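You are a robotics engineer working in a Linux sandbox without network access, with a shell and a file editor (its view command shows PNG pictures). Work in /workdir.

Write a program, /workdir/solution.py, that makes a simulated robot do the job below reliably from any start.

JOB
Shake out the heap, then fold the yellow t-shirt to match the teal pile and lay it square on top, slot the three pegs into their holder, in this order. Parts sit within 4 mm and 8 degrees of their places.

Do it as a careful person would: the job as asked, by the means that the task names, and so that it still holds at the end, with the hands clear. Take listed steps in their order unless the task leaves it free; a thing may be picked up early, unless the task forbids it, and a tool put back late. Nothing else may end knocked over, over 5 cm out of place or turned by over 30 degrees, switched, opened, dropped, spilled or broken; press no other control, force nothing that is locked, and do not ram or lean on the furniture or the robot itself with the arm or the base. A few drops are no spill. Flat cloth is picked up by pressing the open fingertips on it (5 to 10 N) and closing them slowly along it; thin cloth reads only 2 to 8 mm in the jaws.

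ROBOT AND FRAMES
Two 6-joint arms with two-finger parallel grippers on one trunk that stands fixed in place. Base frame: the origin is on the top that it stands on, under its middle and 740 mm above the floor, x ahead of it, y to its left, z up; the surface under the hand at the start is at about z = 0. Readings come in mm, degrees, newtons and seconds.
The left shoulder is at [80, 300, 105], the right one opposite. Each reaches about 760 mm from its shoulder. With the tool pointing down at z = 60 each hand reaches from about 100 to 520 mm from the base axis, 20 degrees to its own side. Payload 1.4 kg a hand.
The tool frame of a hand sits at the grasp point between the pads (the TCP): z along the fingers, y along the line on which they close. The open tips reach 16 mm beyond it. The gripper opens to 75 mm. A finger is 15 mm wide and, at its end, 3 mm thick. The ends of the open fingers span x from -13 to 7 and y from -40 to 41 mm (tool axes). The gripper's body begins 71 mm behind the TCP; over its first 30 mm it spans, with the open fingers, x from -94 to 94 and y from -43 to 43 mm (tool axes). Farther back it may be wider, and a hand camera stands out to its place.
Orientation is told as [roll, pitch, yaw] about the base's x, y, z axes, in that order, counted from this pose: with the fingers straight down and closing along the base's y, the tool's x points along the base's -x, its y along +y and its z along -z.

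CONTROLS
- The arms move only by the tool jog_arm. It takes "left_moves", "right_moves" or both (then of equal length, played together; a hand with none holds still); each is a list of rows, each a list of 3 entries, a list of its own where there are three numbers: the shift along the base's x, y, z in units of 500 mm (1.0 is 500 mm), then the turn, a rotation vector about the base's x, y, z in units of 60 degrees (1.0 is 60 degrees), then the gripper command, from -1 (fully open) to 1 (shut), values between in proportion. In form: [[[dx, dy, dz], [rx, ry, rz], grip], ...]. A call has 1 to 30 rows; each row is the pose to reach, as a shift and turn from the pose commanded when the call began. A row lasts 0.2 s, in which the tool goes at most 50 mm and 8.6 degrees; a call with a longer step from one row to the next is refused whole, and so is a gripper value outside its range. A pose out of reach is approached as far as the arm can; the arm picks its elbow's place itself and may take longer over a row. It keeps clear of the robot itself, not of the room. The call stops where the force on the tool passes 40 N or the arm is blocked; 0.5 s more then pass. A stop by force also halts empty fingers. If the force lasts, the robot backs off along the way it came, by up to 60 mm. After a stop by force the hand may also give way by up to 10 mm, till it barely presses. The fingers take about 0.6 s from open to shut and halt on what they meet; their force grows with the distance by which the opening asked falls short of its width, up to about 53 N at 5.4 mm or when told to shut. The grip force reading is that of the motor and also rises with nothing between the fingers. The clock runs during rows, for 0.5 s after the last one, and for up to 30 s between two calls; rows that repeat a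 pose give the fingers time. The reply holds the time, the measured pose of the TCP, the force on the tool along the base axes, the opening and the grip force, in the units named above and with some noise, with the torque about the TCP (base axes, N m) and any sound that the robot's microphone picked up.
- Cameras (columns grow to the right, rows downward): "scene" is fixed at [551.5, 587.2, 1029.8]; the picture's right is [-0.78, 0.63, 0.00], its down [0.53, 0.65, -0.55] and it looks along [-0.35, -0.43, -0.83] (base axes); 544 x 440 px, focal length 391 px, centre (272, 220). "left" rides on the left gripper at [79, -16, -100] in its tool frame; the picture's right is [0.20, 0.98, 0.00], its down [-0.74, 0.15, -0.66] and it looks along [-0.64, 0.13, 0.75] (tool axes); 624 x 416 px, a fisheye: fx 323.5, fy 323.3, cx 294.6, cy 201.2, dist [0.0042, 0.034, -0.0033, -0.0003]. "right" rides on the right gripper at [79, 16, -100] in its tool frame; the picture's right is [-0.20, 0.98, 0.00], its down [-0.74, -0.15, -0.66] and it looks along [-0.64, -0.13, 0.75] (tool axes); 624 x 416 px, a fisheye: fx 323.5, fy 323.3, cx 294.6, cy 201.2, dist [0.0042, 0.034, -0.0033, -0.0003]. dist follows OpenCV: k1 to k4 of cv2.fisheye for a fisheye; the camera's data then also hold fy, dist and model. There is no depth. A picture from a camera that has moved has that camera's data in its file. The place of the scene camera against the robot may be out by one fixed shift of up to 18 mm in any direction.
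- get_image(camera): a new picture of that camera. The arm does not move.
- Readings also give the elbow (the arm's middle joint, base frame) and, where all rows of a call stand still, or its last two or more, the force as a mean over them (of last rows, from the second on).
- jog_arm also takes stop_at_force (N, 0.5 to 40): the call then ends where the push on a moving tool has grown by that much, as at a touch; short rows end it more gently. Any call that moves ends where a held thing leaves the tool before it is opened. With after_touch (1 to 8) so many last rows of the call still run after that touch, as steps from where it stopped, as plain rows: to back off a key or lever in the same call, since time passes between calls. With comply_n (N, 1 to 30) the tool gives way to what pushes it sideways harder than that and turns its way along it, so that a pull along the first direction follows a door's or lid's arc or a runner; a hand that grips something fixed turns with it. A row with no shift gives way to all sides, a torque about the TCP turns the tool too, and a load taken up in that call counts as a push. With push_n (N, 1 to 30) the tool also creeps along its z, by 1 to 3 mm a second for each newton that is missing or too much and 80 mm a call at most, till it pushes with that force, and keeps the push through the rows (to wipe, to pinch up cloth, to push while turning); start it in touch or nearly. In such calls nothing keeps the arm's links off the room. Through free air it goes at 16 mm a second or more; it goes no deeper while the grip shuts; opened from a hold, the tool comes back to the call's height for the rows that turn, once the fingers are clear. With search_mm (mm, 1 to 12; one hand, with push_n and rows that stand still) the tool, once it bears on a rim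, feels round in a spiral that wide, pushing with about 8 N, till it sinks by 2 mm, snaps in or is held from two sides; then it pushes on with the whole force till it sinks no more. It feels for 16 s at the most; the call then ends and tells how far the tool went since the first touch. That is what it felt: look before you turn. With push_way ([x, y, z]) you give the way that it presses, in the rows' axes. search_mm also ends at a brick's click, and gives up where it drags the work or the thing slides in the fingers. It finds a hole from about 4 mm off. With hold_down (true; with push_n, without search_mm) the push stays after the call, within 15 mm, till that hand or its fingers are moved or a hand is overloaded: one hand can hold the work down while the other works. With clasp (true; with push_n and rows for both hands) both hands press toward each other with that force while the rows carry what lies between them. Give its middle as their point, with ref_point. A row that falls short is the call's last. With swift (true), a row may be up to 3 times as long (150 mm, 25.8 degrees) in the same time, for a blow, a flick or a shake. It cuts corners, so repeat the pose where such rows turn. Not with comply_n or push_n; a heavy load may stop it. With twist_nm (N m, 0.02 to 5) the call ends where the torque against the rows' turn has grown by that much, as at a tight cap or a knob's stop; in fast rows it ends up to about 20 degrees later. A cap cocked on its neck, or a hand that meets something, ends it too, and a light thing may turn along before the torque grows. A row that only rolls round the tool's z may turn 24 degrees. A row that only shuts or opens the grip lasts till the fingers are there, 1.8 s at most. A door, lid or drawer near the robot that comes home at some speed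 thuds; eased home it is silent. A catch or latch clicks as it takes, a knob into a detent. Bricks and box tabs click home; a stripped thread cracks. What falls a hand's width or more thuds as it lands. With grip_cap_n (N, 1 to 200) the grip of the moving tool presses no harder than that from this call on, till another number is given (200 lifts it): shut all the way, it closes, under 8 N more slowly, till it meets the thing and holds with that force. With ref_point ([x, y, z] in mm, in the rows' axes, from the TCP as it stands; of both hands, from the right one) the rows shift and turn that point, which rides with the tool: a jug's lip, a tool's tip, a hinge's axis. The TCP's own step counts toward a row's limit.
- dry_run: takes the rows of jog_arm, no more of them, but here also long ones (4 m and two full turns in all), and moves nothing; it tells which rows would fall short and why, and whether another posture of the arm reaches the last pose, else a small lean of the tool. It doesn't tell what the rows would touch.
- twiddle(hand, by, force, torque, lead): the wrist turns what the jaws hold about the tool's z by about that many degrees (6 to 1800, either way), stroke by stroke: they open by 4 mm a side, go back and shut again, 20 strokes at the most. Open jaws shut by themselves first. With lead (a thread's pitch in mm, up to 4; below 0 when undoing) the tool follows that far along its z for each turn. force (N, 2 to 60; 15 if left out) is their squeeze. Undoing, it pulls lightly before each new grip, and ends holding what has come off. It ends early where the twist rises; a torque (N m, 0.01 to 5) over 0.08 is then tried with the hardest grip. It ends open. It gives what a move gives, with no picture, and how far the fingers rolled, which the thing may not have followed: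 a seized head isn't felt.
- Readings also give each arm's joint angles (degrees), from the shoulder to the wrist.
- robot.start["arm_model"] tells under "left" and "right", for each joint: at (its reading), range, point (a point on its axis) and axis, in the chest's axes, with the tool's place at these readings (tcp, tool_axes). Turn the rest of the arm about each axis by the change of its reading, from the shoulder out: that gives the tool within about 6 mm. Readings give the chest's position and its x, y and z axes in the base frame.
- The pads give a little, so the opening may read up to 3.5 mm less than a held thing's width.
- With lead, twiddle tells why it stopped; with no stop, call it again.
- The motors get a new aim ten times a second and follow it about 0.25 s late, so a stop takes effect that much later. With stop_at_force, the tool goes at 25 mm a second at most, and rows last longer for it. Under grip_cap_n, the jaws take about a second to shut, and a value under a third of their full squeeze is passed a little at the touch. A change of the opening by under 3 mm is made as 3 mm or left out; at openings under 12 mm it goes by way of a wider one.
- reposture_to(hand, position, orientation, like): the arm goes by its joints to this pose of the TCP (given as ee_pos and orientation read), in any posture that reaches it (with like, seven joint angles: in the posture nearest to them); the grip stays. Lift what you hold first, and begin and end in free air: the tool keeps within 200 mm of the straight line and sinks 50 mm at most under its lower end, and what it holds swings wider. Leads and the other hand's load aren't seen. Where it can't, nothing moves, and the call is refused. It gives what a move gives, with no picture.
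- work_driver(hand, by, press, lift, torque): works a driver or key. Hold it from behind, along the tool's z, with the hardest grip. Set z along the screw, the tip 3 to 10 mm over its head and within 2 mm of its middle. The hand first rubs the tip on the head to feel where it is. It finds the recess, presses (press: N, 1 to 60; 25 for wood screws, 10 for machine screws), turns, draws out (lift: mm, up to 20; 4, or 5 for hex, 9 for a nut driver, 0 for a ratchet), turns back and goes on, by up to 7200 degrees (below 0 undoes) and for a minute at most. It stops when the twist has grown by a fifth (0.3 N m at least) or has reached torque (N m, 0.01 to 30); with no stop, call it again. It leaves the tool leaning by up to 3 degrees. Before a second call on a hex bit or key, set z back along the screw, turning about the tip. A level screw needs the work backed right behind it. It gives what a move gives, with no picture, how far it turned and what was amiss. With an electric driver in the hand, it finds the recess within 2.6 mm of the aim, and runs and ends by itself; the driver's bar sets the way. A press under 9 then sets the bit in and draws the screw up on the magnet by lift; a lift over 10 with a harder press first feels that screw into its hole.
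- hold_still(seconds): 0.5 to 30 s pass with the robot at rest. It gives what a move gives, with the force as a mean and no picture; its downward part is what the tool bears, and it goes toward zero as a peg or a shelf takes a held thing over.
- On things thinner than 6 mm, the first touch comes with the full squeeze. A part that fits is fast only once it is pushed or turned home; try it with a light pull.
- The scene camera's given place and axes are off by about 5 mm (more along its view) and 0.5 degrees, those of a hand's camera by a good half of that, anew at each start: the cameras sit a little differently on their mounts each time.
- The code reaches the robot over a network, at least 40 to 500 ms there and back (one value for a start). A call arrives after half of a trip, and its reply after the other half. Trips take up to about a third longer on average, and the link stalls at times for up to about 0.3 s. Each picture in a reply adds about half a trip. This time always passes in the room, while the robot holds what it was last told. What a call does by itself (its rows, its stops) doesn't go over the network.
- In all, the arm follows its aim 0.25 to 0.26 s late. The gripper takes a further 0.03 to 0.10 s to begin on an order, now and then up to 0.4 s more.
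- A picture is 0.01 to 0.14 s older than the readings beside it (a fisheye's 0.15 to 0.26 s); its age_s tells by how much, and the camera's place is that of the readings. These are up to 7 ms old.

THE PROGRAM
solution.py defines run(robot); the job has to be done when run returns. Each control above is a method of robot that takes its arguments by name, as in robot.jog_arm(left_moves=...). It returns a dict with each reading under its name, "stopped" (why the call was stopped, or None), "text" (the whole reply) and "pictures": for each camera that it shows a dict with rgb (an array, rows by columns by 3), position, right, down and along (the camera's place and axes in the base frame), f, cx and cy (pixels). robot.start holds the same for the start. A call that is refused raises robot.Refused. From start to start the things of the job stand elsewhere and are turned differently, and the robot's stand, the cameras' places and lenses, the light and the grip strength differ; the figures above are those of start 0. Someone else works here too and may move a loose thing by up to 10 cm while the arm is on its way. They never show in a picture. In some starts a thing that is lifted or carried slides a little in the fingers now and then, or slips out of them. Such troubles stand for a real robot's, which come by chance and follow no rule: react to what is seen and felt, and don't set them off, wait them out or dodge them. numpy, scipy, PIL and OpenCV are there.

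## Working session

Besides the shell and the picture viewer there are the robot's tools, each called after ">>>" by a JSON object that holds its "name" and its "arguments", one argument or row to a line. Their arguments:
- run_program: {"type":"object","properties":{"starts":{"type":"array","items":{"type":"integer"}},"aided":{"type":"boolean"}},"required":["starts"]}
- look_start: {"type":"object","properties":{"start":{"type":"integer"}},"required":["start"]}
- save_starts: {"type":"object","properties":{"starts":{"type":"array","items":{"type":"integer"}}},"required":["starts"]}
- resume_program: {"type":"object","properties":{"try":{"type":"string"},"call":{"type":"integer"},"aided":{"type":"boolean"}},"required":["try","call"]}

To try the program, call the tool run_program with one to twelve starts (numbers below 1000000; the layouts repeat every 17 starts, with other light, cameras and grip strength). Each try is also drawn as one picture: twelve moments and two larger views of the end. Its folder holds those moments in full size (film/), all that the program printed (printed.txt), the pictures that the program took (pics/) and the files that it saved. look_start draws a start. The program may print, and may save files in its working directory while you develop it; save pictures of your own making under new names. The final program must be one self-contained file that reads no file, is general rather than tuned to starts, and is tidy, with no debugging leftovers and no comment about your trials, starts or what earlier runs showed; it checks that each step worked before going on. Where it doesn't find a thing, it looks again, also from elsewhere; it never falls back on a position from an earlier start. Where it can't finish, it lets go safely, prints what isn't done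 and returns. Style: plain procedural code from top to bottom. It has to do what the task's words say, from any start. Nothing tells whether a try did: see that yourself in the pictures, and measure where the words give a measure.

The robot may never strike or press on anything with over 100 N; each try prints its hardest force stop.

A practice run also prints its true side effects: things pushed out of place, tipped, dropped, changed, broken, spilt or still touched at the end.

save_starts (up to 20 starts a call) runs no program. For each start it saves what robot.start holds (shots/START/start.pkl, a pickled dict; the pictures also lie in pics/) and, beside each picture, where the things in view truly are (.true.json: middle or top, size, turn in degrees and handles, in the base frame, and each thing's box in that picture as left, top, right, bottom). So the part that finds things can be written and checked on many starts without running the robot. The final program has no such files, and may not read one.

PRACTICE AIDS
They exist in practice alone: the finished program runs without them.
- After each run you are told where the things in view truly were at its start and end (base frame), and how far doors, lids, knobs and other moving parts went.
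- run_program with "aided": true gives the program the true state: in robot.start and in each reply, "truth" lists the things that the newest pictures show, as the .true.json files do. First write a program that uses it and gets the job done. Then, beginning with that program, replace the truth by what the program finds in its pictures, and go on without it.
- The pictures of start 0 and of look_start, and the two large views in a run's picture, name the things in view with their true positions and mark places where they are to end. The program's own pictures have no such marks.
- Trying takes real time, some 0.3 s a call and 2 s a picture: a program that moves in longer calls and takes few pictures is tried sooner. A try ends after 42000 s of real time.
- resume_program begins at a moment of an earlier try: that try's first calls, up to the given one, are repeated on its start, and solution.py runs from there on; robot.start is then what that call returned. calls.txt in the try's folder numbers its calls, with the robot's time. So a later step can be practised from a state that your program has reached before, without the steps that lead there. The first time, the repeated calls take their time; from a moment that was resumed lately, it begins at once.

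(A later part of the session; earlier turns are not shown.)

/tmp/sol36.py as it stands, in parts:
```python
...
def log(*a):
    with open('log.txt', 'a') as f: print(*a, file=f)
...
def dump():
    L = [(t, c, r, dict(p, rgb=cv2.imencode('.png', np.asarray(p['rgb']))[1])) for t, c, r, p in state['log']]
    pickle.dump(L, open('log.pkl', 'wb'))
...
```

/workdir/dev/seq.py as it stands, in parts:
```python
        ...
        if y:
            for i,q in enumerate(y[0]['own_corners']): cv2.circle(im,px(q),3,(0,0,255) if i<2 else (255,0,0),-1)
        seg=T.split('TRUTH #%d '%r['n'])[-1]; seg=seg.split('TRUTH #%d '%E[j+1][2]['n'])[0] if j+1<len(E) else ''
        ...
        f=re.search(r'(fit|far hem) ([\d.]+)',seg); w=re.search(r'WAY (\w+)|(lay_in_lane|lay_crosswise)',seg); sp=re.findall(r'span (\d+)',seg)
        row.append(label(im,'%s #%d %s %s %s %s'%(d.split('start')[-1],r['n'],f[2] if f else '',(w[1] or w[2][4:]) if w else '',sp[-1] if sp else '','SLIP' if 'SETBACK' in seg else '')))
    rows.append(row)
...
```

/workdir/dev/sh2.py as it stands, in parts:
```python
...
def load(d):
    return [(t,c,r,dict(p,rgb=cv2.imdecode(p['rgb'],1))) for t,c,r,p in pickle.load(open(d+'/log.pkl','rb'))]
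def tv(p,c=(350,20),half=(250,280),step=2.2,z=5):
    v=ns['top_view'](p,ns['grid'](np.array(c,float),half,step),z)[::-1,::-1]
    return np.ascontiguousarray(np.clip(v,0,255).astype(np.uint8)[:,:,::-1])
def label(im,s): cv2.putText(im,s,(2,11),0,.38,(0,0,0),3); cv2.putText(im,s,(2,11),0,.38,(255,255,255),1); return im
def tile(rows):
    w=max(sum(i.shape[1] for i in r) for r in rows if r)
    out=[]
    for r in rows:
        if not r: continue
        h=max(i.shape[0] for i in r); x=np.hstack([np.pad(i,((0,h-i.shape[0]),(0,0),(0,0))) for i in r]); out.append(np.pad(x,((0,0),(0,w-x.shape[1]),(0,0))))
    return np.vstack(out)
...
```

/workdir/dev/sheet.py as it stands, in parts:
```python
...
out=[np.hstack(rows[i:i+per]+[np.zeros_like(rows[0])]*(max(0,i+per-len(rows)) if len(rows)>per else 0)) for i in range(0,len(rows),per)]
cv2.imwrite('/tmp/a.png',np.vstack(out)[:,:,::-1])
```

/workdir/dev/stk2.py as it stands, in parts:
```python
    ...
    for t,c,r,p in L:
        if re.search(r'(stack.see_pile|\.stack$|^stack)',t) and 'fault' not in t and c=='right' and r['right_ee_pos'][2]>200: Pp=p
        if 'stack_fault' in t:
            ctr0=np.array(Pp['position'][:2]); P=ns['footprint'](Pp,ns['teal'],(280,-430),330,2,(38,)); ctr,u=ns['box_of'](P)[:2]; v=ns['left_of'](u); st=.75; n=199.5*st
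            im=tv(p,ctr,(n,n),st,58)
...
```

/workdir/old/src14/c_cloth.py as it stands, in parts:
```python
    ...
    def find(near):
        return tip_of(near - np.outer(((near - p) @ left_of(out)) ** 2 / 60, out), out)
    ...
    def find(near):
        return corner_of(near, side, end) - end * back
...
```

```bash
cd /workdir; cat > /tmp/miss.py <<'E'
import glob,re,numpy as np,sys
sys.path.insert(0,'/workdir/dev'); from sh2 import ns
from scipy.spatial.transform import Rotation as Rot
for d in sorted(glob.glob('/workdir/runs/03[3-8]_*')):
    try: L=open(d+'/log.txt').read().split('\n')
    except: continue
    for i,l in enumerate(L):
        if l.startswith('MISS'):
            calls=[j for j in range(i) if L[j].startswith('#')][-2:]
            for h in re.findall(r"'(\w+)'",l):
                a=[x for x in L[calls[0]:calls[1]] if x.strip().startswith(h+' [')]; b=[x for x in L[calls[1]:i] if x.strip().startswith(h+' [')]
                if a and b: print(d[14:].replace('_start','_'),L[calls[1]].split()[0],L[calls[1]].split()[1][-14:],re.sub(r' +',' ',a[0]).split(' w ')[0],'| z',re.findall(r'-?\d+\.\d*',b[0])[2],'w',b[0].split(' w ')[1])
E
python /tmp/miss.py | cut -c1-170
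```

```text
033_0 #252 take_heap.take  left [372.8 132. 4. ] err [-1. -0. -0.] [-6.0, -1.1, 30.8] F [0.5, 0.2, 1.9] | z -0.7 w 0.4
033_1 #127 d_in_half.take  right [565.4 -66. 11.4] err [-1. 0. -1.] [15.2, -32.5, 23.0] F [0.8, 0.1, 2.0] | z 2.6 w 2.0
033_1 #277 _lane.take_hem  left [ 231.9 -117.8 11.9] err [-1. -1. 2.] [2.3, -50.4, -37.4] F [-1.2, 0.4, 4.4] | z 10.2 w 0.0
033_11 #161 ck.take_packet  right [ 235.8 -102.3 12.9] err [-0. 1. 1.] [25.4, -0.3, 1.4] F [-0.4, -0.1, 2.3] | z 2.2 w 3.9
033_15 #252 take_heap.take  right [ 555. -226.3 6.7] err [ 1. 0. -0.] [5.6, -14.9, -4.4] F [1.9, -0.4, 2.1] | z 1.3 w 0.0
033_2 #189 take_heap.take  left [441.6 160.1 5.4] err [-1. 1. 1.] [-6.5, -1.2, -36.1] F [0.7, -1.8, 0.9] | z -4.5 w 0.0
033_6 #21 _out.take_heap  right [376.9 53.3 7.9] err [-0. 1. 2.] [7.1, -9.2, 19.1] F [0.2, 0.2, 2.1] | z -0.8 w 0.0
033_6 #26 _out.take_heap  right [374.6 56.7 7.2] err [-1. 1. 1.] [7.1, -8.8, 19.8] F [1.7, 0.2, 0.9] | z 0.9 w 0.8
033_6 #214 ck.take_packet  left [242. 79.6 12.8] err [ 2. -1. 2.] [-19.7, -1.1, -2.7] F [-0.7, -0.3, 2.0] | z 4.1 w 3.1
033_7 #18 _out.take_heap  right [433.6 115.3 11.6] err [-0. 1. 3.] [7.4, -28.5, 35.6] F [3.1, 2.4, 2.5] | z 9.5 w 0.0
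033_7 #130 ides.fold_side  right [ 495.8 -198.5 6.5] err [ 0. -1. 1.] [5.8, -13.3, -0.3] F [-2.2, -0.2, 1.2] | z 3.3 w 0.0
033_7 #167 ck.take_packet  right [ 254.4 -103.3 9.3] err [-1. -0. 1.] [16.0, -3.1, -0.7] F [-0.6, 0.2, 2.0] | z 6.8 w 3.8
033_8 #101 ides.fold_side  left [498.6 269.8 1.9] err [-6. 3. -3.] [-4.4, -10.2, -0.6] F [5.8, -0.3, 0.5] | z -5.4 w 0.0
033_8 #262 take_heap.take  right [ 409.7 -206.4 6. ] err [-0. -1. 2.] [4.5, -0.9, -23.2] F [-0.4, 1.0, 1.4] | z 2.000 w 0.0
033_8 #267 take_heap.take  right [ 408.8 -198.7 6.3] err [0. 1. 2.] [4.7, -0.6, -23.3] F [0.1, 0.2, 1.6] | z 1.8 w 0.0
034_17 #60 _out.take_heap  right [ 566.5 -114.3 8.9] err [-1. 0. -0.] [6.2, -31.6, 43.4] F [1.3, 0.5, 1.3] | z 2.2 w 0.0
034_17 #65 _out.take_heap  right [ 569.8 -110.3 14.3] err [-1. -0. 5.] [6.0, -32.9, 43.3] F [-0.1, 0.1, 1.4] | z 2.9 w 0.0
034_18 #43 _out.take_heap  right [241.4 111.5 13.3] err [ 2. -0. 3.] [-8.0, -39.2, 65.5] F [-0.5, -0.1, 0.9] | z -2.2 w 0.0
034_18 #48 _out.take_heap  right [255.6 115. 10.9] err [-2. -0. 0.] [-7.7, -41.1, 63.2] F [-0.9, -0.2, 1.3] | z -1.7 w 0.0
034_18 #53 _out.take_heap  right [254.4 112.7 13.8] err [-2. -2. 3.] [-7.6, -40.9, 65.0] F [-0.8, -0.1, 2.4] | z -1.6 w 0.0
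034_25 #100 ides.fold_side  left [513.5 219.2 7.2] err [ 3. -1. 1.] [-6.2, -17.5, 2.3] F [3.7, -0.1, 0.9] | z 3. w 0.0
034_25 #207 .lay_crosswise  left [302.6 -36. 8.3] err [1. 3. 3.] [6.9, -14.1, -47.0] F [-0.7, 1.3, 1.3] | z 3.1 w 0.0
034_25 #298 ut.lay_in_lane  left [178. 141.7 54.7] err [25. 0. 48.] [4.6, 21.1, -42.4] F [1.1, -0.9, -0.2] | z 36. w 0.0
034_25 #298 ut.lay_in_lane  right [ 157.5 -116.6 52.2] err [-12. -6. 43.] [-3.2, 21.1, 86.3] F [0.1, 0.3, 0.5] | z 33.3 w 0.0
034_25 #309 ut.lay_in_lane  left [174.4 141.4 111. ] err [ 15. 0. 104.] [1.4, 4.3, -42.7] F [0.3, -0.3, -0.4] | z 84. w 0.0
034_25 #309 ut.lay_in_lane  right [ 145.1 -132.5 110.9] err [-29. -27. 105.] [-2.9, 11.5, 65.5] F [0.2, -0.2, 0.7] | z 82.4 w 0.0
034_25 #325 ut.lay_in_lane  right [ 162.7 -170.7 11.5] err [-3. -1. 3.] [-0.4, 41.0, -3.7] F [0.0, -0.8, 2.0] | z 12.5 w 0.0
034_29 #204 ck.take_packet  left [239.2 122.1 7.9] err [ 1. 2. -2.] [-16.0, 5.1, 10.3] F [0.3, 0.2, 2.8] | z 4.2 w 4.3
034_33 #96 .lay_crosswise  left [173.1 81.8 6.7] err [3. 2. 3.] [6.2, -1.6, -65.6] F [1.2, 0.5, 1.5] | z 3.3 w 0.0
034_5 #58 _out.take_heap  right [446.3 156.6 21.8] err [-1. -1. 0.] [43.0, -33.1, 28.4] F [1.4, 0.0, 2.0] | z 3.6 w 0.0
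035_46 #278 hake.take_heap  left [377.3 182.3 6.1] err [-1. -1. 2.] [-6.2, -2.1, -18.7] F [-0.7, 1.0, 0.0] | z -1.9 w 0.4
035_46 #312 hake.take_heap  left [552.4 349.5 3.7] err [-4. 3. -4.] [-6.1, -22.4, -20.3] F [-4.6, -1.6, -0.8] | z -0.9 w 0.0
035_46 #317 hake.take_heap  left [558. 347.4 11. ] err [-2. 1. 3.] [-5.9, -24.2, -20.4] F [-2.2, -0.3, 0.4] | z -1.1 w 0.0
035_46 #322 hake.take_heap  left [560.9 344.1 12.6] err [-0. -1. 4.] [-5.8, -25.1, -20.9] F [2.1, 0.9, 0.9] | z -0.8 w 0.0
035_46 #331 hake.take_heap  left [555.1 345.7 9.5] err [-1. 1. 2.] [-5.8, -22.3, -18.3] F [0.1, -0.2, 2.0] | z -1.1 w 0.0
035_46 #336 hake.take_heap  left [563.2 344.4 10.5] err [1. 1. 3.] [-5.7, -24.2, -17.9] F [0.8, 0.0, 1.2] | z -0.6 w 0.0
035_46 #341 hake.take_heap  left [560.1 343. 11.9] err [-1. 0. 3.] [-6.3, -24.5, -17.1] F [3.5, 0.9, 0.8] | z -0.9 w 0.0
035_46 #350 hake.take_heap  left [558.9 334.3 8.2] err [ 0. -1. 1.] [-6.5, -21.6, -14.4] F [-6.1, -1.7, -1.5] | z -0.8 w 0.0
035_46 #355 hake.take_heap  left [558.1 335.7 11. ] err [-2. 1. 3.] [-6.1, -22.2, -14.6] F [1.5, 0.4, 0.8] | z -1.2 w 0.0
035_46 #360 hake.take_heap  left [560.6 330.8 12.4] err [-1. -1. 4.] [-6.5, -23.3, -14.7] F [-0.4, -0.4, 2.4] | z -0.9 w 0.0
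035_47 #127 d_in_half.take  right [568.1 -71.6 11.1] err [ 2. -3. -1.] [16.2, -33.9, 27.2] F [0.0, -0.4, 1.2] | z -1.000 w 0.0
035_47 #263 .lay_crosswise  right [ 200. -199.7 8.1] err [ 0. -3. -1.] [3.9, 39.0, -20.4] F [-0.3, -0.1, 1.6] | z 4.9 w 0.0
035_47 #278 ay.lay_in_lane  right [415.9 15.6 6.8] err [-1. -2. 2.] [9.5, -1.2, -24.5] F [3.0, 2.1, 1.3] | z -5.2 w 0.0
035_47 #360 alf.take.pinch  right [564.9 -70.7 10.7] err [-1. -2. -1.] [16.5, -33.5, 26.1] F [2.5, 0.5, 1.2] | z 0.8 w 2.0
035_50 #115 ides.fold_side  right [ 485.8 -194.6 2.5] err [ 1. -1. -2.] [4.8, -7.7, 4.4] F [3.0, 0.1, 4.1] | z 1.6 w 0.0
035_51 #169 ck.take_packet  right [239.3 -59.1 9.2] err [1. 0. 1.] [16.6, -1.2, 11.8] F [-0.5, -0.2, 2.0] | z 6.6 w 3.8
035_54 #81 .shake_out.lay  right [ 220.7 -153.2 9.2] err [-1. -1. -0.] [6.7, 38.2, -31.6] F [-0.8, 0.1, 2.1] | z 4.4 w 0.0
035_54 #86 .shake_out.lay  right [ 217.8 -151.6 10.9] err [-0. -0. 1.] [5.3, 38.7, -28.7] F [-0.3, -0.2, 0.1] | z 3.5 w 0.0
035_54 #230 d_in_half.take  right [515.7 -21.4 11.9] err [-0. 1. -2.] [17.1, -47.7, 39.3] F [0.0, 0.0, 2.2] | z 4.4 w 1.8
035_54 #255 ck.take_packet  right [ 207.1 -111.4 9.8] err [ 2. 5. -0.] [18.9, 10.0, 4.8] F [0.9, -0.2, 2.5] | z 6.1 w 4.2
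035_54 #294 hake.take_heap  left [420.1 197.9 1.8] err [-0. 1. -2.] [-7.1, -1.0, -18.8] F [0.5, -0.1, 0.8] | z -6.2 w 0.0
035_57 #166 ck.take_packet  right [264.2 -74.1 8.6] err [-3. -0. 0.] [15.2, 3.3, -5.6] F [0.3, 1.3, 1.5] | z 4.6 w 4.2
035_58 #122 hake_out.shake  left [ 220. -288.3 36. ] err [-0. -1. 1.] [63.0, -0.9, 158.7] F [-0.1, 1.0, 2.1] | z 11.8 w 0.0
035_58 #122 hake_out.shake  right [ 513.3 -194.4 7.7] err [-3. 0. 1.] [5.6, -17.2, 46.1] F [1.9, -1.4, 0.9] | z 2.9 w 0.0
035_58 #131 hake_out.shake  left [ 264.6 -256.1 41.7] err [-1. -6. 9.] [60.5, -24.2, 157.1] F [-0.8, 2.2, 6.4] | z 13.3 w 0.0
035_58 #131 hake_out.shake  right [ 514.8 -194. 6.3] err [-2. -2. -1.] [5.4, -16.6, 47.0] F [5.6, 1.4, 3.5] | z 2.7 w 0.4
035_58 #240 hake.take_heap  right [ 178.4 -154.1 10. ] err [-1. -2. 0.] [5.9, 37.3, -7.2] F [0.3, 0.0, 1.1] | z 0.5 w 0.0
035_58 #245 hake.take_heap  right [ 181. -152.1 12.4] err [-1. -3. 3.] [5.9, 37.7, -8.4] F [-0.2, -0.3, 0.8] | z 0.6 w 0.0
035_58 #250 hake.take_heap  right [ 184.6 -148.2 12. ] err [-0. -2. 2.] [6.2, 37.9, -8.3] F [-0.5, -1.0, 1.0] | z 1.5 w 0.0
035_58 #360 .lay_crosswise  right [ 162.6 -143.4 9.5] err [-0. -2. 1.] [2.7, 38.9, -6.6] F [-0.6, -0.3, 1.3] | z 5.6 w 0.0
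035_58 #394 .lay_crosswise  right [ 172.1 -147.1 10. ] err [-1. -1. 1.] [1.7, 38.5, -11.0] F [0.1, 0.0, 1.1] | z 5.4 w 0.0
035_58 #399 .lay_crosswise  right [ 171.1 -145. 9.9] err [-1. -3. 1.] [1.1, 39.3, -10.3] F [-1.4, -1.1, 1.9] | z 6.8 w 0.0
035_59 #18 hake_out.shake  right [402.3 64.4 4.8] err [-3. -5. -2.] [6.4, -18.8, 37.7] F [3.0, 3.4, 0.3] | z -1.4 w 0.0
035_59 #179 d_in_half.take  right [529.2 -20.8 13.9] err [-0. -1. 2.] [14.1, -32.0, 38.5] F [1.2, 1.0, 1.4] | z 0.7 w 0.0
035_59 #271 hake.take_heap  left [536.4 207. 6.9] err [-4. 2. 0.] [-5.0, -18.2, -19.9] F [6.1, -2.5, 4.3] | z 4.4 w 0.0
035_60 #124 ides.fold_side  left [517.3 176.6 7.6] err [3. 0. 1.] [-6.1, -11.7, 6.1] F [0.8, 0.3, 2.9] | z -4.4 w 0.0
035_61 #136 d_in_half.take  right [538.2 -44.8 10.2] err [ 0. -3. -1.] [13.1, -29.0, 34.9] F [-0.4, 0.4, 0.8] | z -5.000 w 2.0
035_62 #328 .lay_crosswise  right [ 172.7 -155.1 12.3] err [1. 0. 4.] [3.2, 37.8, -7.5] F [0.1, -0.7, 1.9] | z 8.9 w 0.0
035_62 #333 .lay_crosswise  right [ 169.4 -149.5 10.9] err [-1. -0. 2.] [4.3, 37.7, -4.7] F [-0.3, -0.3, 1.5] | z 8.3 w 0.4
035_62 #377 hake.take_heap  right [ 516. -164.1 8.9] err [5. 1. 2.] [5.1, -16.1, 37.6] F [0.9, -1.1, 1.2] | z 2. w 0.0
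035_65 #149 d_in_half.take  right [547.8 -12.5 12.8] err [-0. -1. 0.] [15.1, -38.5, 31.6] F [-2.9, -1.3, 1.6] | z 3.4 w 1.8
038_71 #426 hake.take_heap  right [259.6 119. 9.3] err [ 1. -1. -0.] [-5.3, -40.4, 62.3] F [-1.7, 1.2, 1.7] | z -1.6 w 0.0
038_71 #431 hake.take_heap  right [260.6 113.9 12.3] err [-0. -3. 2.] [-5.4, -39.8, 61.7] F [-1.3, 0.7, 1.0] | z -0.3 w 0.0
038_71 #436 hake.take_heap  right [266.7 112.1 12.5] err [-1. -2. 2.] [-5.6, -40.0, 62.1] F [-0.4, -1.5, 2.3] | z -0.4 w 0.0
038_71 #459 hake.take_heap  left [315.6 -81.3 6.4] err [ 1. 1. -0.] [4.1, -15.8, -63.8] F [0.8, 0.2, 1.3] | z 2.1 w 0.0
038_75 #18 tack.shake_out  right [379.3 78.5 6.8] err [-1. -2. 0.] [6.9, -13.8, 19.3] F [0.5, 1.5, 2.2] | z 2.8 w 0.0
038_75 #23 tack.shake_out  right [376.5 80.1 6.2] err [-3. -1. -1.] [6.9, -13.2, 19.6] F [-1.5, -1.8, 2.7] | z 5. w 0.0
038_75 #48 tack.shake_out  left [ 268.2 -143. 17. ] err [-2. 0. 6.] [7.4, -52.0, -72.1] F [-5.7, 13.1, 21.1] | z 15.2 w 0.0
038_75 #82 tack.shake_out  right [ 204.3 -156.2 9.4] err [-2. 1. -0.] [6.5, 38.1, -21.4] F [-2.8, 0.3, 1.7] | z 2.6 w 0.0
038_75 #87 tack.shake_out  right [ 207.8 -156.2 11.2] err [-3. -2. 1.] [7.3, 37.5, -20.8] F [-0.4, -1.1, 1.5] | z 1.7 w 0.0
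038_75 #271 nd_stack.stack  right [258.7 -99.3 7.5] err [ 1. -1. -1.] [16.4, -2.9, 0.4] F [0.9, -1.1, 5.9] | z 5.6 w 4.2
038_76 #143 nd_stack.stack  left [247.8 96.6 8. ] err [-3. 3. -0.] [-17.2, -5.2, -3.6] F [-0.4, 1.0, 0.8] | z 3.8 w 4.2
038_77 #174 k.fold_in_half  right [585.4 -76.4 12.1] err [ 1. -0. -0.] [16.2, -35.0, 24.7] F [0.1, -0.7, 3.6] | z 8.8 w 0.0
038_79 #355 hake.take_heap  left [503. 161.3 7.3] err [0. 1. 2.] [-3.5, -10.4, -8.4] F [1.2, -0.4, 0.9] | z 1.6 w 0.0
038_80 #137 k.fold_in_half  right [549.4 41.8 15.6] err [ 2. -0. 3.] [15.3, -39.6, 37.9] F [-0.2, 0.1, 1.0] | z 1.5 w 1.8
038_80 #158 nd_stack.stack  left [257.3 123.5 11. ] err [ 2. -0. 3.] [-16.2, -1.8, 9.6] F [0.1, -0.1, 2.0] | z 1.9 w 3.8
038_80 #199 tack.shake_out  right [ 229.9 -165.6 15.5] err [-4. -1. 8.] [5.8, 23.1, -26.9] F [0.1, -0.4, 3.1] | z 12.8 w 0.0
038_80 #204 tack.shake_out  right [ 219.6 -154.8 26.5] err [-16. 8. 18.] [5.7, 30.3, -30.1] F [1.0, 0.8, 19.0] | z 18.8 w 0.0
038_80 #300 tack.shake_out  right [ 182.7 -122.8 23.1] err [-5. -0. 14.] [1.9, 41.2, -25.1] F [6.0, 3.2, 28.3] | z 20.1 w 0.0
038_80 #305 tack.shake_out  right [ 186.8 -122.7 22. ] err [-5. -3. 12.] [2.8, 40.9, -23.7] F [6.1, 3.8, 27.6] | z 13.3 w 0.0
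038_80 #310 tack.shake_out  right [ 194.7 -123.4 31.6] err [-0. -4. 22.] [5.2, 38.9, -21.3] F [-0.3, -0.4, -0.7] | z 18.4 w 0.0
038_80 #322 tack.shake_out  right [ 185.3 -118.1 24.3] err [ 0. -1. 15.] [3.9, 39.5, -22.9] F [1.2, 0.9, 4.1] | z 13.6 w 0.0
038_80 #327 tack.shake_out  right [ 186.6 -118.6 26.3] err [-1. -3. 17.] [4.6, 39.5, -21.7] F [1.5, 0.3, 1.6] | z 17. w 0.0
038_80 #332 tack.shake_out  right [ 189.8 -117.5 26.1] err [-3. -4. 16.] [2.9, 40.1, -23.2] F [-0.2, 0.8, 3.8] | z 15.1 w 0.0
038_81 #194 tack.shake_out  right [ 431. -260.2 5. ] err [ 2. -2. 1.] [8.4, -2.9, -11.6] F [0.1, -0.7, 0.8] | z -2.1 w 0.0
038_82 #62 tack.shake_out  left [466.3 8.9 20.3] err [ 0. -1. 10.] [5.1, -48.8, -21.6] F [-8.3, 3.6, 17.2] | z 19.8 w 0.0
038_82 #67 tack.shake_out  left [480. 13.4 21.6] err [-1. 1. 10.] [6.3, -51.0, -20.6] F [-9.3, 4.3, 17.8] | z 20.7 w 0.0
038_82 #72 tack.shake_out  left [479.2 13.2 21.5] err [-1. 0. 10.] [6.0, -51.9, -20.0] F [-10.6, 5.2, 20.4] | z 20.4 w 0.0
038_82 #87 tack.shake_out  left [476.1 7.4 18.9] err [-3. -1. 8.] [4.8, -51.3, -40.9] F [-14.3, 12.1, 28.2] | z 20.8 w 0.0
038_82 #92 tack.shake_out  left [474.2 -2.5 22.8] err [-1. -0. 10.] [13.6, -52.7, -63.9] F [-12.2, 11.9, 19.7] | z 21.4 w 0.0
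038_82 #97 tack.shake_out  left [470.6 -1.1 22.7] err [-1. 1. 9.] [12.9, -52.3, -62.2] F [-10.5, 12.6, 21.6] | z 21.3 w 0.0
038_82 #154 tack.shake_out  left [152.1 253.7 15.2] err [-3. 1. 6.] [2.5, 42.1, -28.4] F [0.5, 0.2, 1.7] | z 13.5 w 0.6
038_82 #208 tack.shake_out  left [ 238.8 -116.5 27.1] err [-1. 1. 16.] [8.3, -50.6, -61.4] F [-0.1, -0.2, 1.9] | z 23.3 w 0.0
038_82 #213 tack.shake_out  left [ 246.1 -122. 25.9] err [-0. -0. 15.] [5.1, -51.7, -66.0] F [-3.0, 6.1, 7.0] | z 23.5 w 0.0
038_82 #218 tack.shake_out  left [ 239.7 -122.4 26.9] err [-2. -1. 16.] [5.5, -51.8, -72.5] F [0.9, 0.1, 1.8] | z 23.9 w 0.0
038_82 #248 tack.shake_out  left [213.9 -95.1 17.2] err [ 1. -0. 8.] [6.3, -30.7, -60.0] F [-1.7, 2.3, 19.1] | z 17.5 w 0.0
038_82 #274 tack.shake_out  right [ 258.8 -118.6 6.1] err [-0. 2. 1.] [4.5, 13.6, -55.0] F [-0.5, -1.1, 2.2] | z -2.6 w 0.0
038_83 #18 tack.shake_out  right [410.6 67. 8.5] err [-1. -1. 1.] [6.5, -18.3, 33.0] F [1.1, 1.0, 1.0] | z 4.00 w 0.0
```

```bash
cd /workdir; cat > /tmp/h1.py <<'E'
import sys; sys.path.insert(0,'/workdir/dev')
from sh2 import *
ims=[]
for d in sys.argv[1:]:
    L=load(d); T=open(d+'/log.txt').read(); seg=T[:T.find('span ')]
    R=re.findall(r'refine right \[ *(-?\d+)\. +(-?\d+)\.\] guess \[.*?\] shift \[ *(-?\d+)\. +(-?\d+)\.',seg)
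    n=int(re.findall(r'\n#(\d+)',seg)[-1]); E=[e for e in L if e[2]['n']<n]
    top=[e for e in E if e[1]=='left' and e[2]['left_ee_pos'][2]>150][-1]; rs=[e for e in E if e[1]=='right' and e[2]['right_ee_pos'][2]<120]
    tr=[k for k in [e for e in E if e[1]=='scene'][-1][2]['truth'] if 'yellow' in k['name']][0]
    P=[l for l in re.findall(r'right \[ *(-?[\d.]+) +(-?[\d.]+) +(-?[\d.]+) *\].*? w ([\d.]+)',seg) if float(l[2])<15 and float(l[3])<10]
    x,y,dx,dy=map(float,R[len(rs)-1]); taut=re.search(r'SHAKEN \w+ (\d+)',T); row=[]
    for e,c,m in ((top,np.array([x,y]),[(x,y)]),(rs[-1] if len(P)<2 else rs[-len(P)],np.array([x+dx,y+dy]),[(x+dx,y+dy)])):
        st=.7; h=np.array([80.,80]); im=tv(e[3],c+[0,25],h,st,4); px=lambda Q:tuple(int(v) for v in ((h-(np.array(Q[:2])-c-[0,25]))/st)[::-1])
        for q in m: cv2.circle(im,px(q),4,(0,160,0),2)
        if e is not top:
            for l in P: cv2.circle(im,px((float(l[0]),float(l[1]))),3,(0,0,255) if float(l[3])>.8 else (0,0,0),-1)
        row.append(label(im,'%s %s %s'%(d.split('start')[-1],taut and taut[1],','.join(l[3] for l in P))))
    ims.append(np.hstack(row))
cv2.imwrite('/tmp/a.png',tile([ims[i:i+4] for i in range(0,len(ims),4)]))
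E
python /tmp/h1.py runs/038_start{70,75,77,71,73,79,76,81,83} runs/035_start{47,50,51,54,57,58,59,60,61,62} runs/033_start6; for s in 77 80 71; do echo "== $s"; grep -E "calibrated|errors|cuff|edges|half|peeking|TRIAL|stack \{|pile hand|flat\?" runs/038_start$s/log.txt | grep -v SHAKEN | grep -v WAY| cut -c1-260; done
```

```text
== 77
  pile hand [ 286.7  -441.29] [ 1.   -0.07] 214.31 176.12
  flat? [161. -13.] 1.3 width 322.0 length 447.0 filled 1.0 sleeves [188. 213.]
  calibrated grow -1.9 left [1.5 3.1 8.8] 775
  errors {'left': [-1.6, -0.3, 0.3, -2.9, 0.2, -0.5, 1.1, 2.4, -0.0, 1.6, 0.4, 0.3, -0.0], 'right': [-2.0, 0.1, 0.0, 1.0, 1.6, -2.6, 1.2, 0.5, -0.0, -0.0, 0.3, 0.3, -0.1], 'scene': [13.2, -1.6, -18.2, -0.4, 0.1, -0.9]}
  cuff 332.0 185.0
  edges left [80, 80, 78, 75, 69, 67, 66]
  cuff 343.0 200.0
  edges right [81, 79, 81, 75, 70, 68, 64]
  edges left [75, 77, 79, 76, 78, 80, 80]
#170 do_shirt.fold_and_stack.fold_in_half t 311.4 wall 3604  
#173 do_shirt.fold_and_stack.fold_in_half t 313.5 wall 3623  
#174 do_shirt.fold_and_stack.fold_in_half t 316.2 wall 3689  
#175 do_shirt.fold_and_stack.fold_in_half t 318.2 wall 3727  
#176 do_shirt.fold_and_stack.fold_in_half t 319.6 wall 3758  
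#178 do_shirt.fold_and_stack.fold_in_half t 321.3 wall 3792  
#179 do_shirt.fold_and_stack.fold_in_half t 324.6 wall 3852  
  half aside -0.0 span 106.0 length 436.0 line 200.0
#180 do_shirt.fold_and_stack.fold_in_half t 331.6 wall 4000  
#181 do_shirt.fold_and_stack.fold_in_half t 333.8 wall 4044  
#182 do_shirt.fold_and_stack.fold_in_half t 337.7 wall 4050  
#184 do_shirt.fold_and_stack.fold_in_half t 341.3 wall 4056  
#185 do_shirt.fold_and_stack.fold_in_half t 342.2 wall 4058  
  pile hand [ 278.78 -450.05] [ 1.   -0.04] 216.02 176.82
  peeking left -2.0
  peeking right 3.0
  TRIAL [5.1, 6.0]
  stack {'left': (array([264.,  14.]), array([ 344., -417.]), 5.1), 'right': (array([253., -80.]), array([ 329., -515.]), 6.0)} span 95.0 hang 158 aside -13.0
  flat? [155.  -5.] -0.9 width 313.0 length 437.0 filled 1.0 sleeves [202. 210.]
  cuff 318.0 200.0
  edges left [80, 81, 82, 75, 71, 69, 68]
  cuff 352.0 205.0
  edges right [83, 82, 85, 80, 75, 72, 65]
  edges left [79, 80, 81, 78, 77, 76, 75]
#334 do_shirt.fold_and_stack.fold_in_half t 641.0 wall 8513  
#337 do_shirt.fold_and_stack.fold_in_half t 642.8 wall 8526  
#338 do_shirt.fold_and_stack.fold_in_half t 645.5 wall 8582  
  half aside -2.0 span 81.0 length 438.0 line 200.0
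#339 do_shirt.fold_and_stack.fold_in_half t 651.4 wall 8724  
#340 do_shirt.fold_and_stack.fold_in_half t 654.5 wall 8781  
#341 do_shirt.fold_and_stack.fold_in_half t 658.3 wall 8790  
#343 do_shirt.fold_and_stack.fold_in_half t 662.1 wall 8798  
#344 do_shirt.fold_and_stack.fold_in_half t 663.0 wall 8800  
  pile hand [ 278.6  -450.48] [ 1.   -0.04] 215.93 176.81
  peeking left 6.0
  peeking right 2.0
  TRIAL [5.1, 6.3]
  stack {'left': (array([275.,  45.]), array([ 347., -408.]), 5.1), 'right': (array([286., -57.]), array([ 331., -514.]), 6.3)} span 103.0 hang 155 aside -8.0
== 80
  pile hand [ 264.63 -330.06] [1.   0.04] 217.56 178.51
  flat? [168.   6.] 14.6 width 323.0 length 450.0 filled 1.0 sleeves [195. 249.]
  calibrated grow -0.5 left [1.4 3.4 7.6] 758
  errors {'left': [0.9, 0.6, 0.6, 0.8, -0.6, 1.5, 1.3, -1.6, 1.4, 1.0, -0.4, 0.1, -0.1], 'right': [0.4, 0.3, 0.4, -0.6, -0.2, 0.6, 1.2, 0.4, 0.1, 0.9, -0.2, 0.1, 0.0], 'scene': [-12.6, 9.4, -11.8, 0.0, 0.1, 0.2]}
  cuff 299.0 191.0
  edges left [87, 84, 82, 79, 76, 71, 68]
  cuff 326.0 232.0
  edges right [81, 80, 78, 75, 76, 82, 80]
  edges left [81, 79, 81, 79, 75, 70, 64]
#133 do_shirt.fold_and_stack.fold_in_half t 209.5 wall 1659  
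#136 do_shirt.fold_and_stack.fold_in_half t 211.3 wall 1670  
#137 do_shirt.fold_and_stack.fold_in_half t 214.0 wall 1719  
#138 do_shirt.fold_and_stack.fold_in_half t 215.9 wall 1758  
#139 do_shirt.fold_and_stack.fold_in_half t 217.8 wall 1795  
#141 do_shirt.fold_and_stack.fold_in_half t 219.3 wall 1827  
#142 do_shirt.fold_and_stack.fold_in_half t 222.6 wall 1899  
  half aside -3.0 span 103.0 length 436.0 line 200.0
#143 do_shirt.fold_and_stack.fold_in_half t 228.3 wall 2041  
#144 do_shirt.fold_and_stack.fold_in_half t 230.7 wall 2108  
#145 do_shirt.fold_and_stack.fold_in_half t 234.3 wall 2116  
#147 do_shirt.fold_and_stack.fold_in_half t 238.3 wall 2127  
#148 do_shirt.fold_and_stack.fold_in_half t 239.1 wall 2129  
  pile hand [ 277.7  -324.64] [1.   0.04] 215.74 177.36
  peeking left 5.0
  peeking right 1.0
  TRIAL [6.6, 6.6]
  stack {'left': (array([260.,  77.]), array([ 331., -282.]), 6.6), 'right': (array([281.,  -3.]), array([ 323., -370.]), 6.6)} span 84.0 hang 144 aside -4.0
  flat? [148.  16.] 9.4 width 289.0 length 383.0 filled 0.88 sleeves [162. 138.]
== 71
  pile hand [ 279.9  -492.71] [1.   0.04] 226.22 184.51
  flat? [134. -20.] 1.9 width 310.0 length 452.0 filled 1.0 sleeves [191. 233.]
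  calibrated grow -0.0 left [1.8 4.4 9.9] 777
  errors {'left': [-1.3, 0.2, 0.1, 1.0, 1.5, 1.8, 1.1, 1.0, -0.8, 0.6, -0.0, 0.1, 0.1], 'right': [-0.0, 0.7, 1.2, 1.4, -1.9, 1.2, 1.3, -0.6, 0.2, 1.1, 0.0, 0.1, -0.0], 'scene': [-4.8, 8.1, -4.1, 0.2, -0.0, 0.0]}
  cuff 335.0 188.0
  edges left [93, 98, 102, 103, 99, 95, 91]
  cuff 350.0 229.0
  edges right [86, 87, 87, 84, 83, 85, 85]
  edges left [88, 93, 96, 100, 101, 97, 91]
#137 do_shirt.fold_and_stack.fold_in_half t 221.1 wall 1854  
#140 do_shirt.fold_and_stack.fold_in_half t 223.0 wall 1866  
#141 do_shirt.fold_and_stack.fold_in_half t 225.6 wall 1921  
  half aside 7.0 span 125.0 length 456.0 line 207.0
#142 do_shirt.fold_and_stack.fold_in_half t 231.0 wall 2054  
#143 do_shirt.fold_and_stack.fold_in_half t 233.2 wall 2103  
#144 do_shirt.fold_and_stack.fold_in_half t 236.8 wall 2110  
#146 do_shirt.fold_and_stack.fold_in_half t 240.5 wall 2121  
#147 do_shirt.fold_and_stack.fold_in_half t 241.4 wall 2122  
  pile hand [ 267. -500.] [ 1. -0.] 222.0 180.0
  peeking left 5.0
  peeking right -1.0
  TRIAL [5.0, 6.5]
  stack {'left': (array([261.,  63.]), array([ 332., -438.]), 5.0), 'right': (array([257., -62.]), array([ 321., -567.]), 6.5)} span 125.0 hang 157 aside -3.0
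  half sunk 3.5 at [ 0.7 -7.1  4.5]
  half sunk 2.1 at [ 3.6 -3.3  6.6]
  half sunk 3.0 at [3.5 3.5 5.2]
  half sunk 2.3 at [ 3.4 -5.   6.3]
```

View /tmp/a.png

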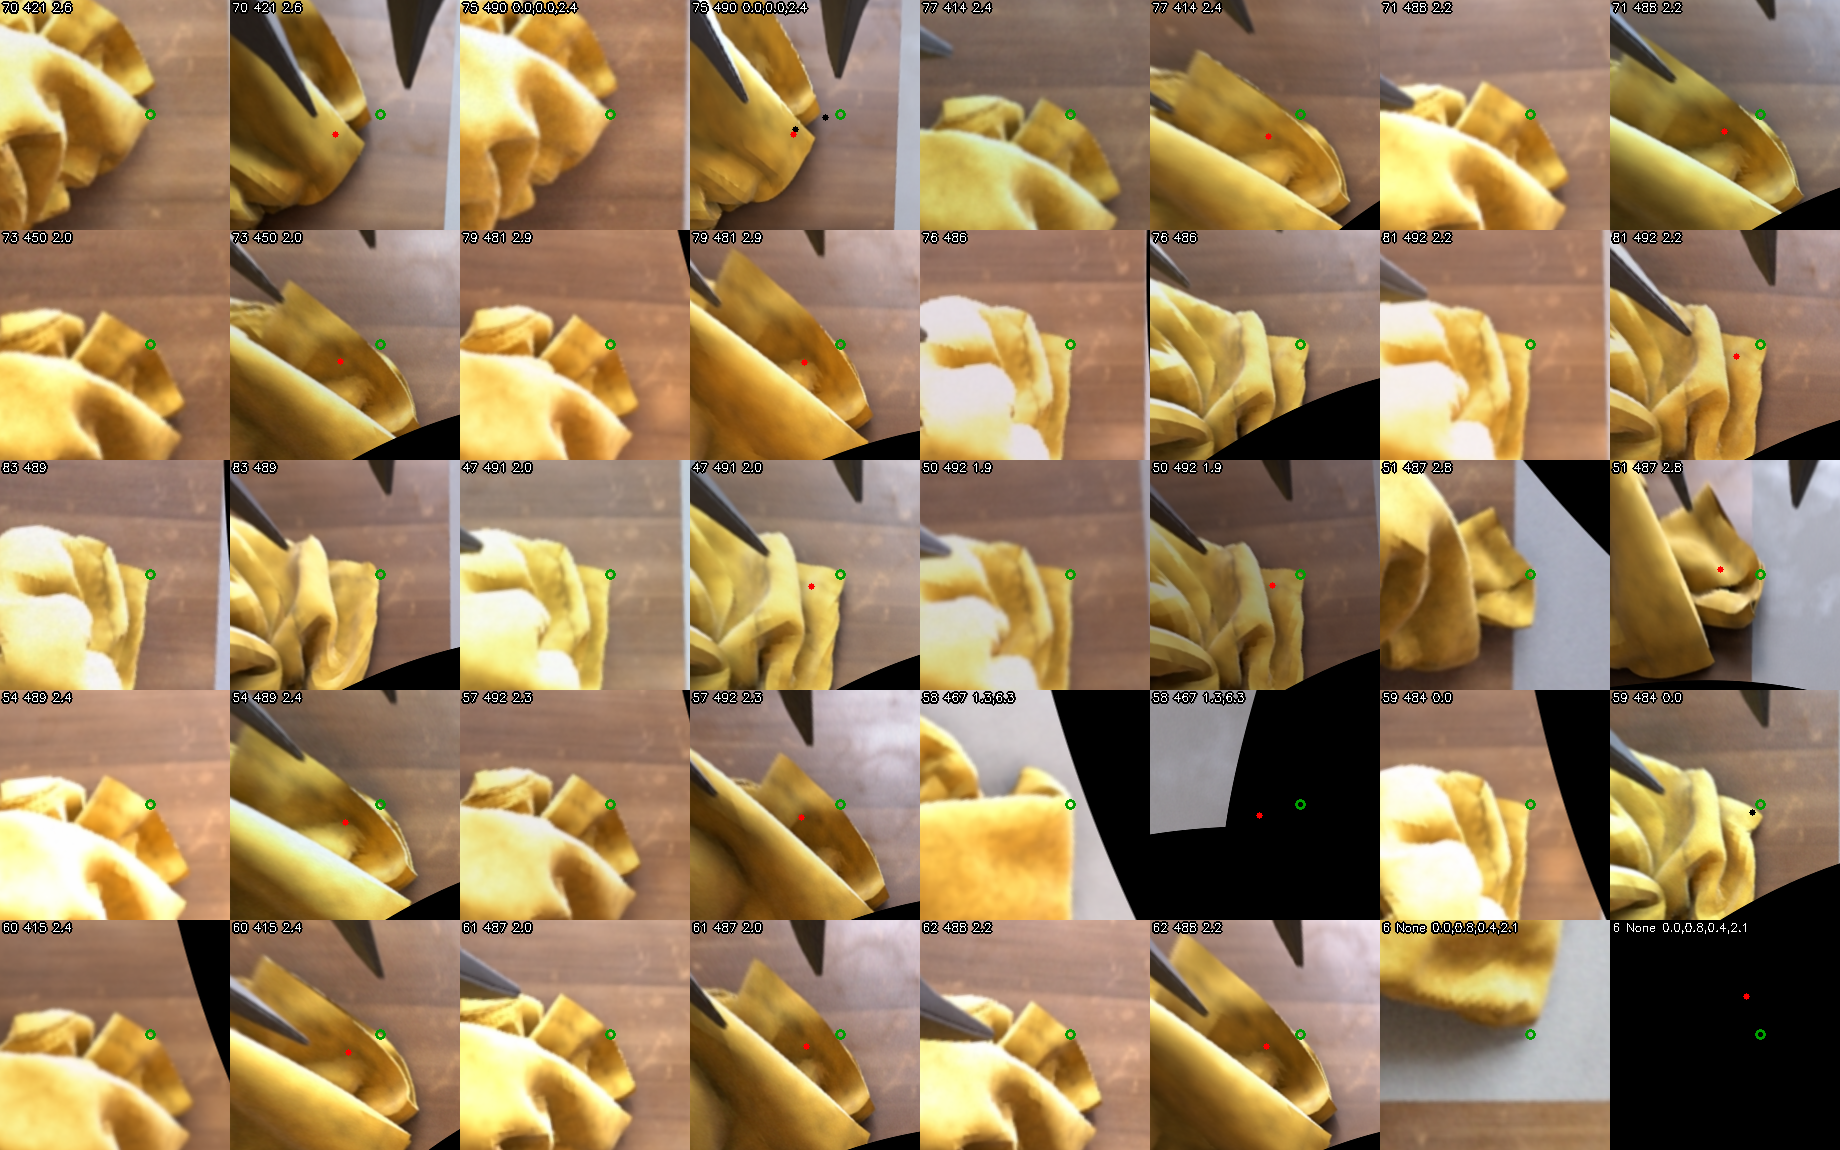

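```bash
cd /workdir; cat > /tmp/h2.py <<'E'
import sys,glob; sys.path.insert(0,'/workdir/dev')
from sh2 import *
g=ns; H=[]
for d in sorted(glob.glob('runs/03[2-8]_*')):
    if not os.path.exists(d+'/log.pkl'): continue
    T=open(d+'/log.txt').read()
    if 'span ' not in T: continue
    n=int(re.findall(r'\n#(\d+)',T[:T.find('refine')])[-1]); raw=[e for e in pickle.load(open(d+'/log.pkl','rb')) if e[2]['n']<=n]
    top=[e for e in raw if e[1]=='left' and e[2]['left_ee_pos'][2]>150]
    if not top or not raw[0][2].get('truth'): continue
    tr=[k for k in raw[0][2]['truth'] if 'yellow' in k['name']][0]; p=dict(top[-1][3],rgb=cv2.imdecode(top[-1][3]['rgb'],1))
    P=g['footprint'](p,g['yellow'],tr['centre'][:2],320,1.5,(1,6))
    H.append((d[5:8]+'_'+d.split('start')[1],P,np.array(tr['own_corners'])[2:,:2],np.array(tr['centre'][:2]),p['position']))
pickle.dump(H,open('/tmp/H.pkl','wb'))
E
python /tmp/h2.py; cat > /tmp/h3.py <<'E'
import sys; sys.path.insert(0,'/workdir/dev')
from sh2 import *
g=ns; H=pickle.load(open('/tmp/H.pkl','rb')); ims=[]
for name,P,cuffs,c,eye in H:
    m=g['raster'](P,P.mean(0),220,1.5); G=g['grid'](P.mean(0),220,1.5); im=np.dstack([m*120]*3).astype(np.uint8); out=[]
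    px=lambda q:tuple(int(v) for v in ((q-P.mean(0)+220)/1.5)[::-1])
    for k,col in ((1,(0,0,255)),(30,(0,255,0)),(50,(255,128,0))):
        Q=G[g['morph'](m,cv2.MORPH_OPEN,k/1.5)]; e=sorted(g['farthest_pair'](Q),key=lambda p:-p[1]); out.append(round(g['angle'](e[0]-e[1])))
        for q in e: cv2.circle(im,px(q),3+k//10,col,2)
    ims.append(label(np.ascontiguousarray(im[::-1,::-1][45:-45,35:-35]),'%s %s'%(name[1:],out)))
cv2.imwrite('/tmp/a.png',tile([ims[i:i+9] for i in range(0,len(ims),9)])); print(len(ims))
E
python /tmp/h3.py
```

```text
51
```

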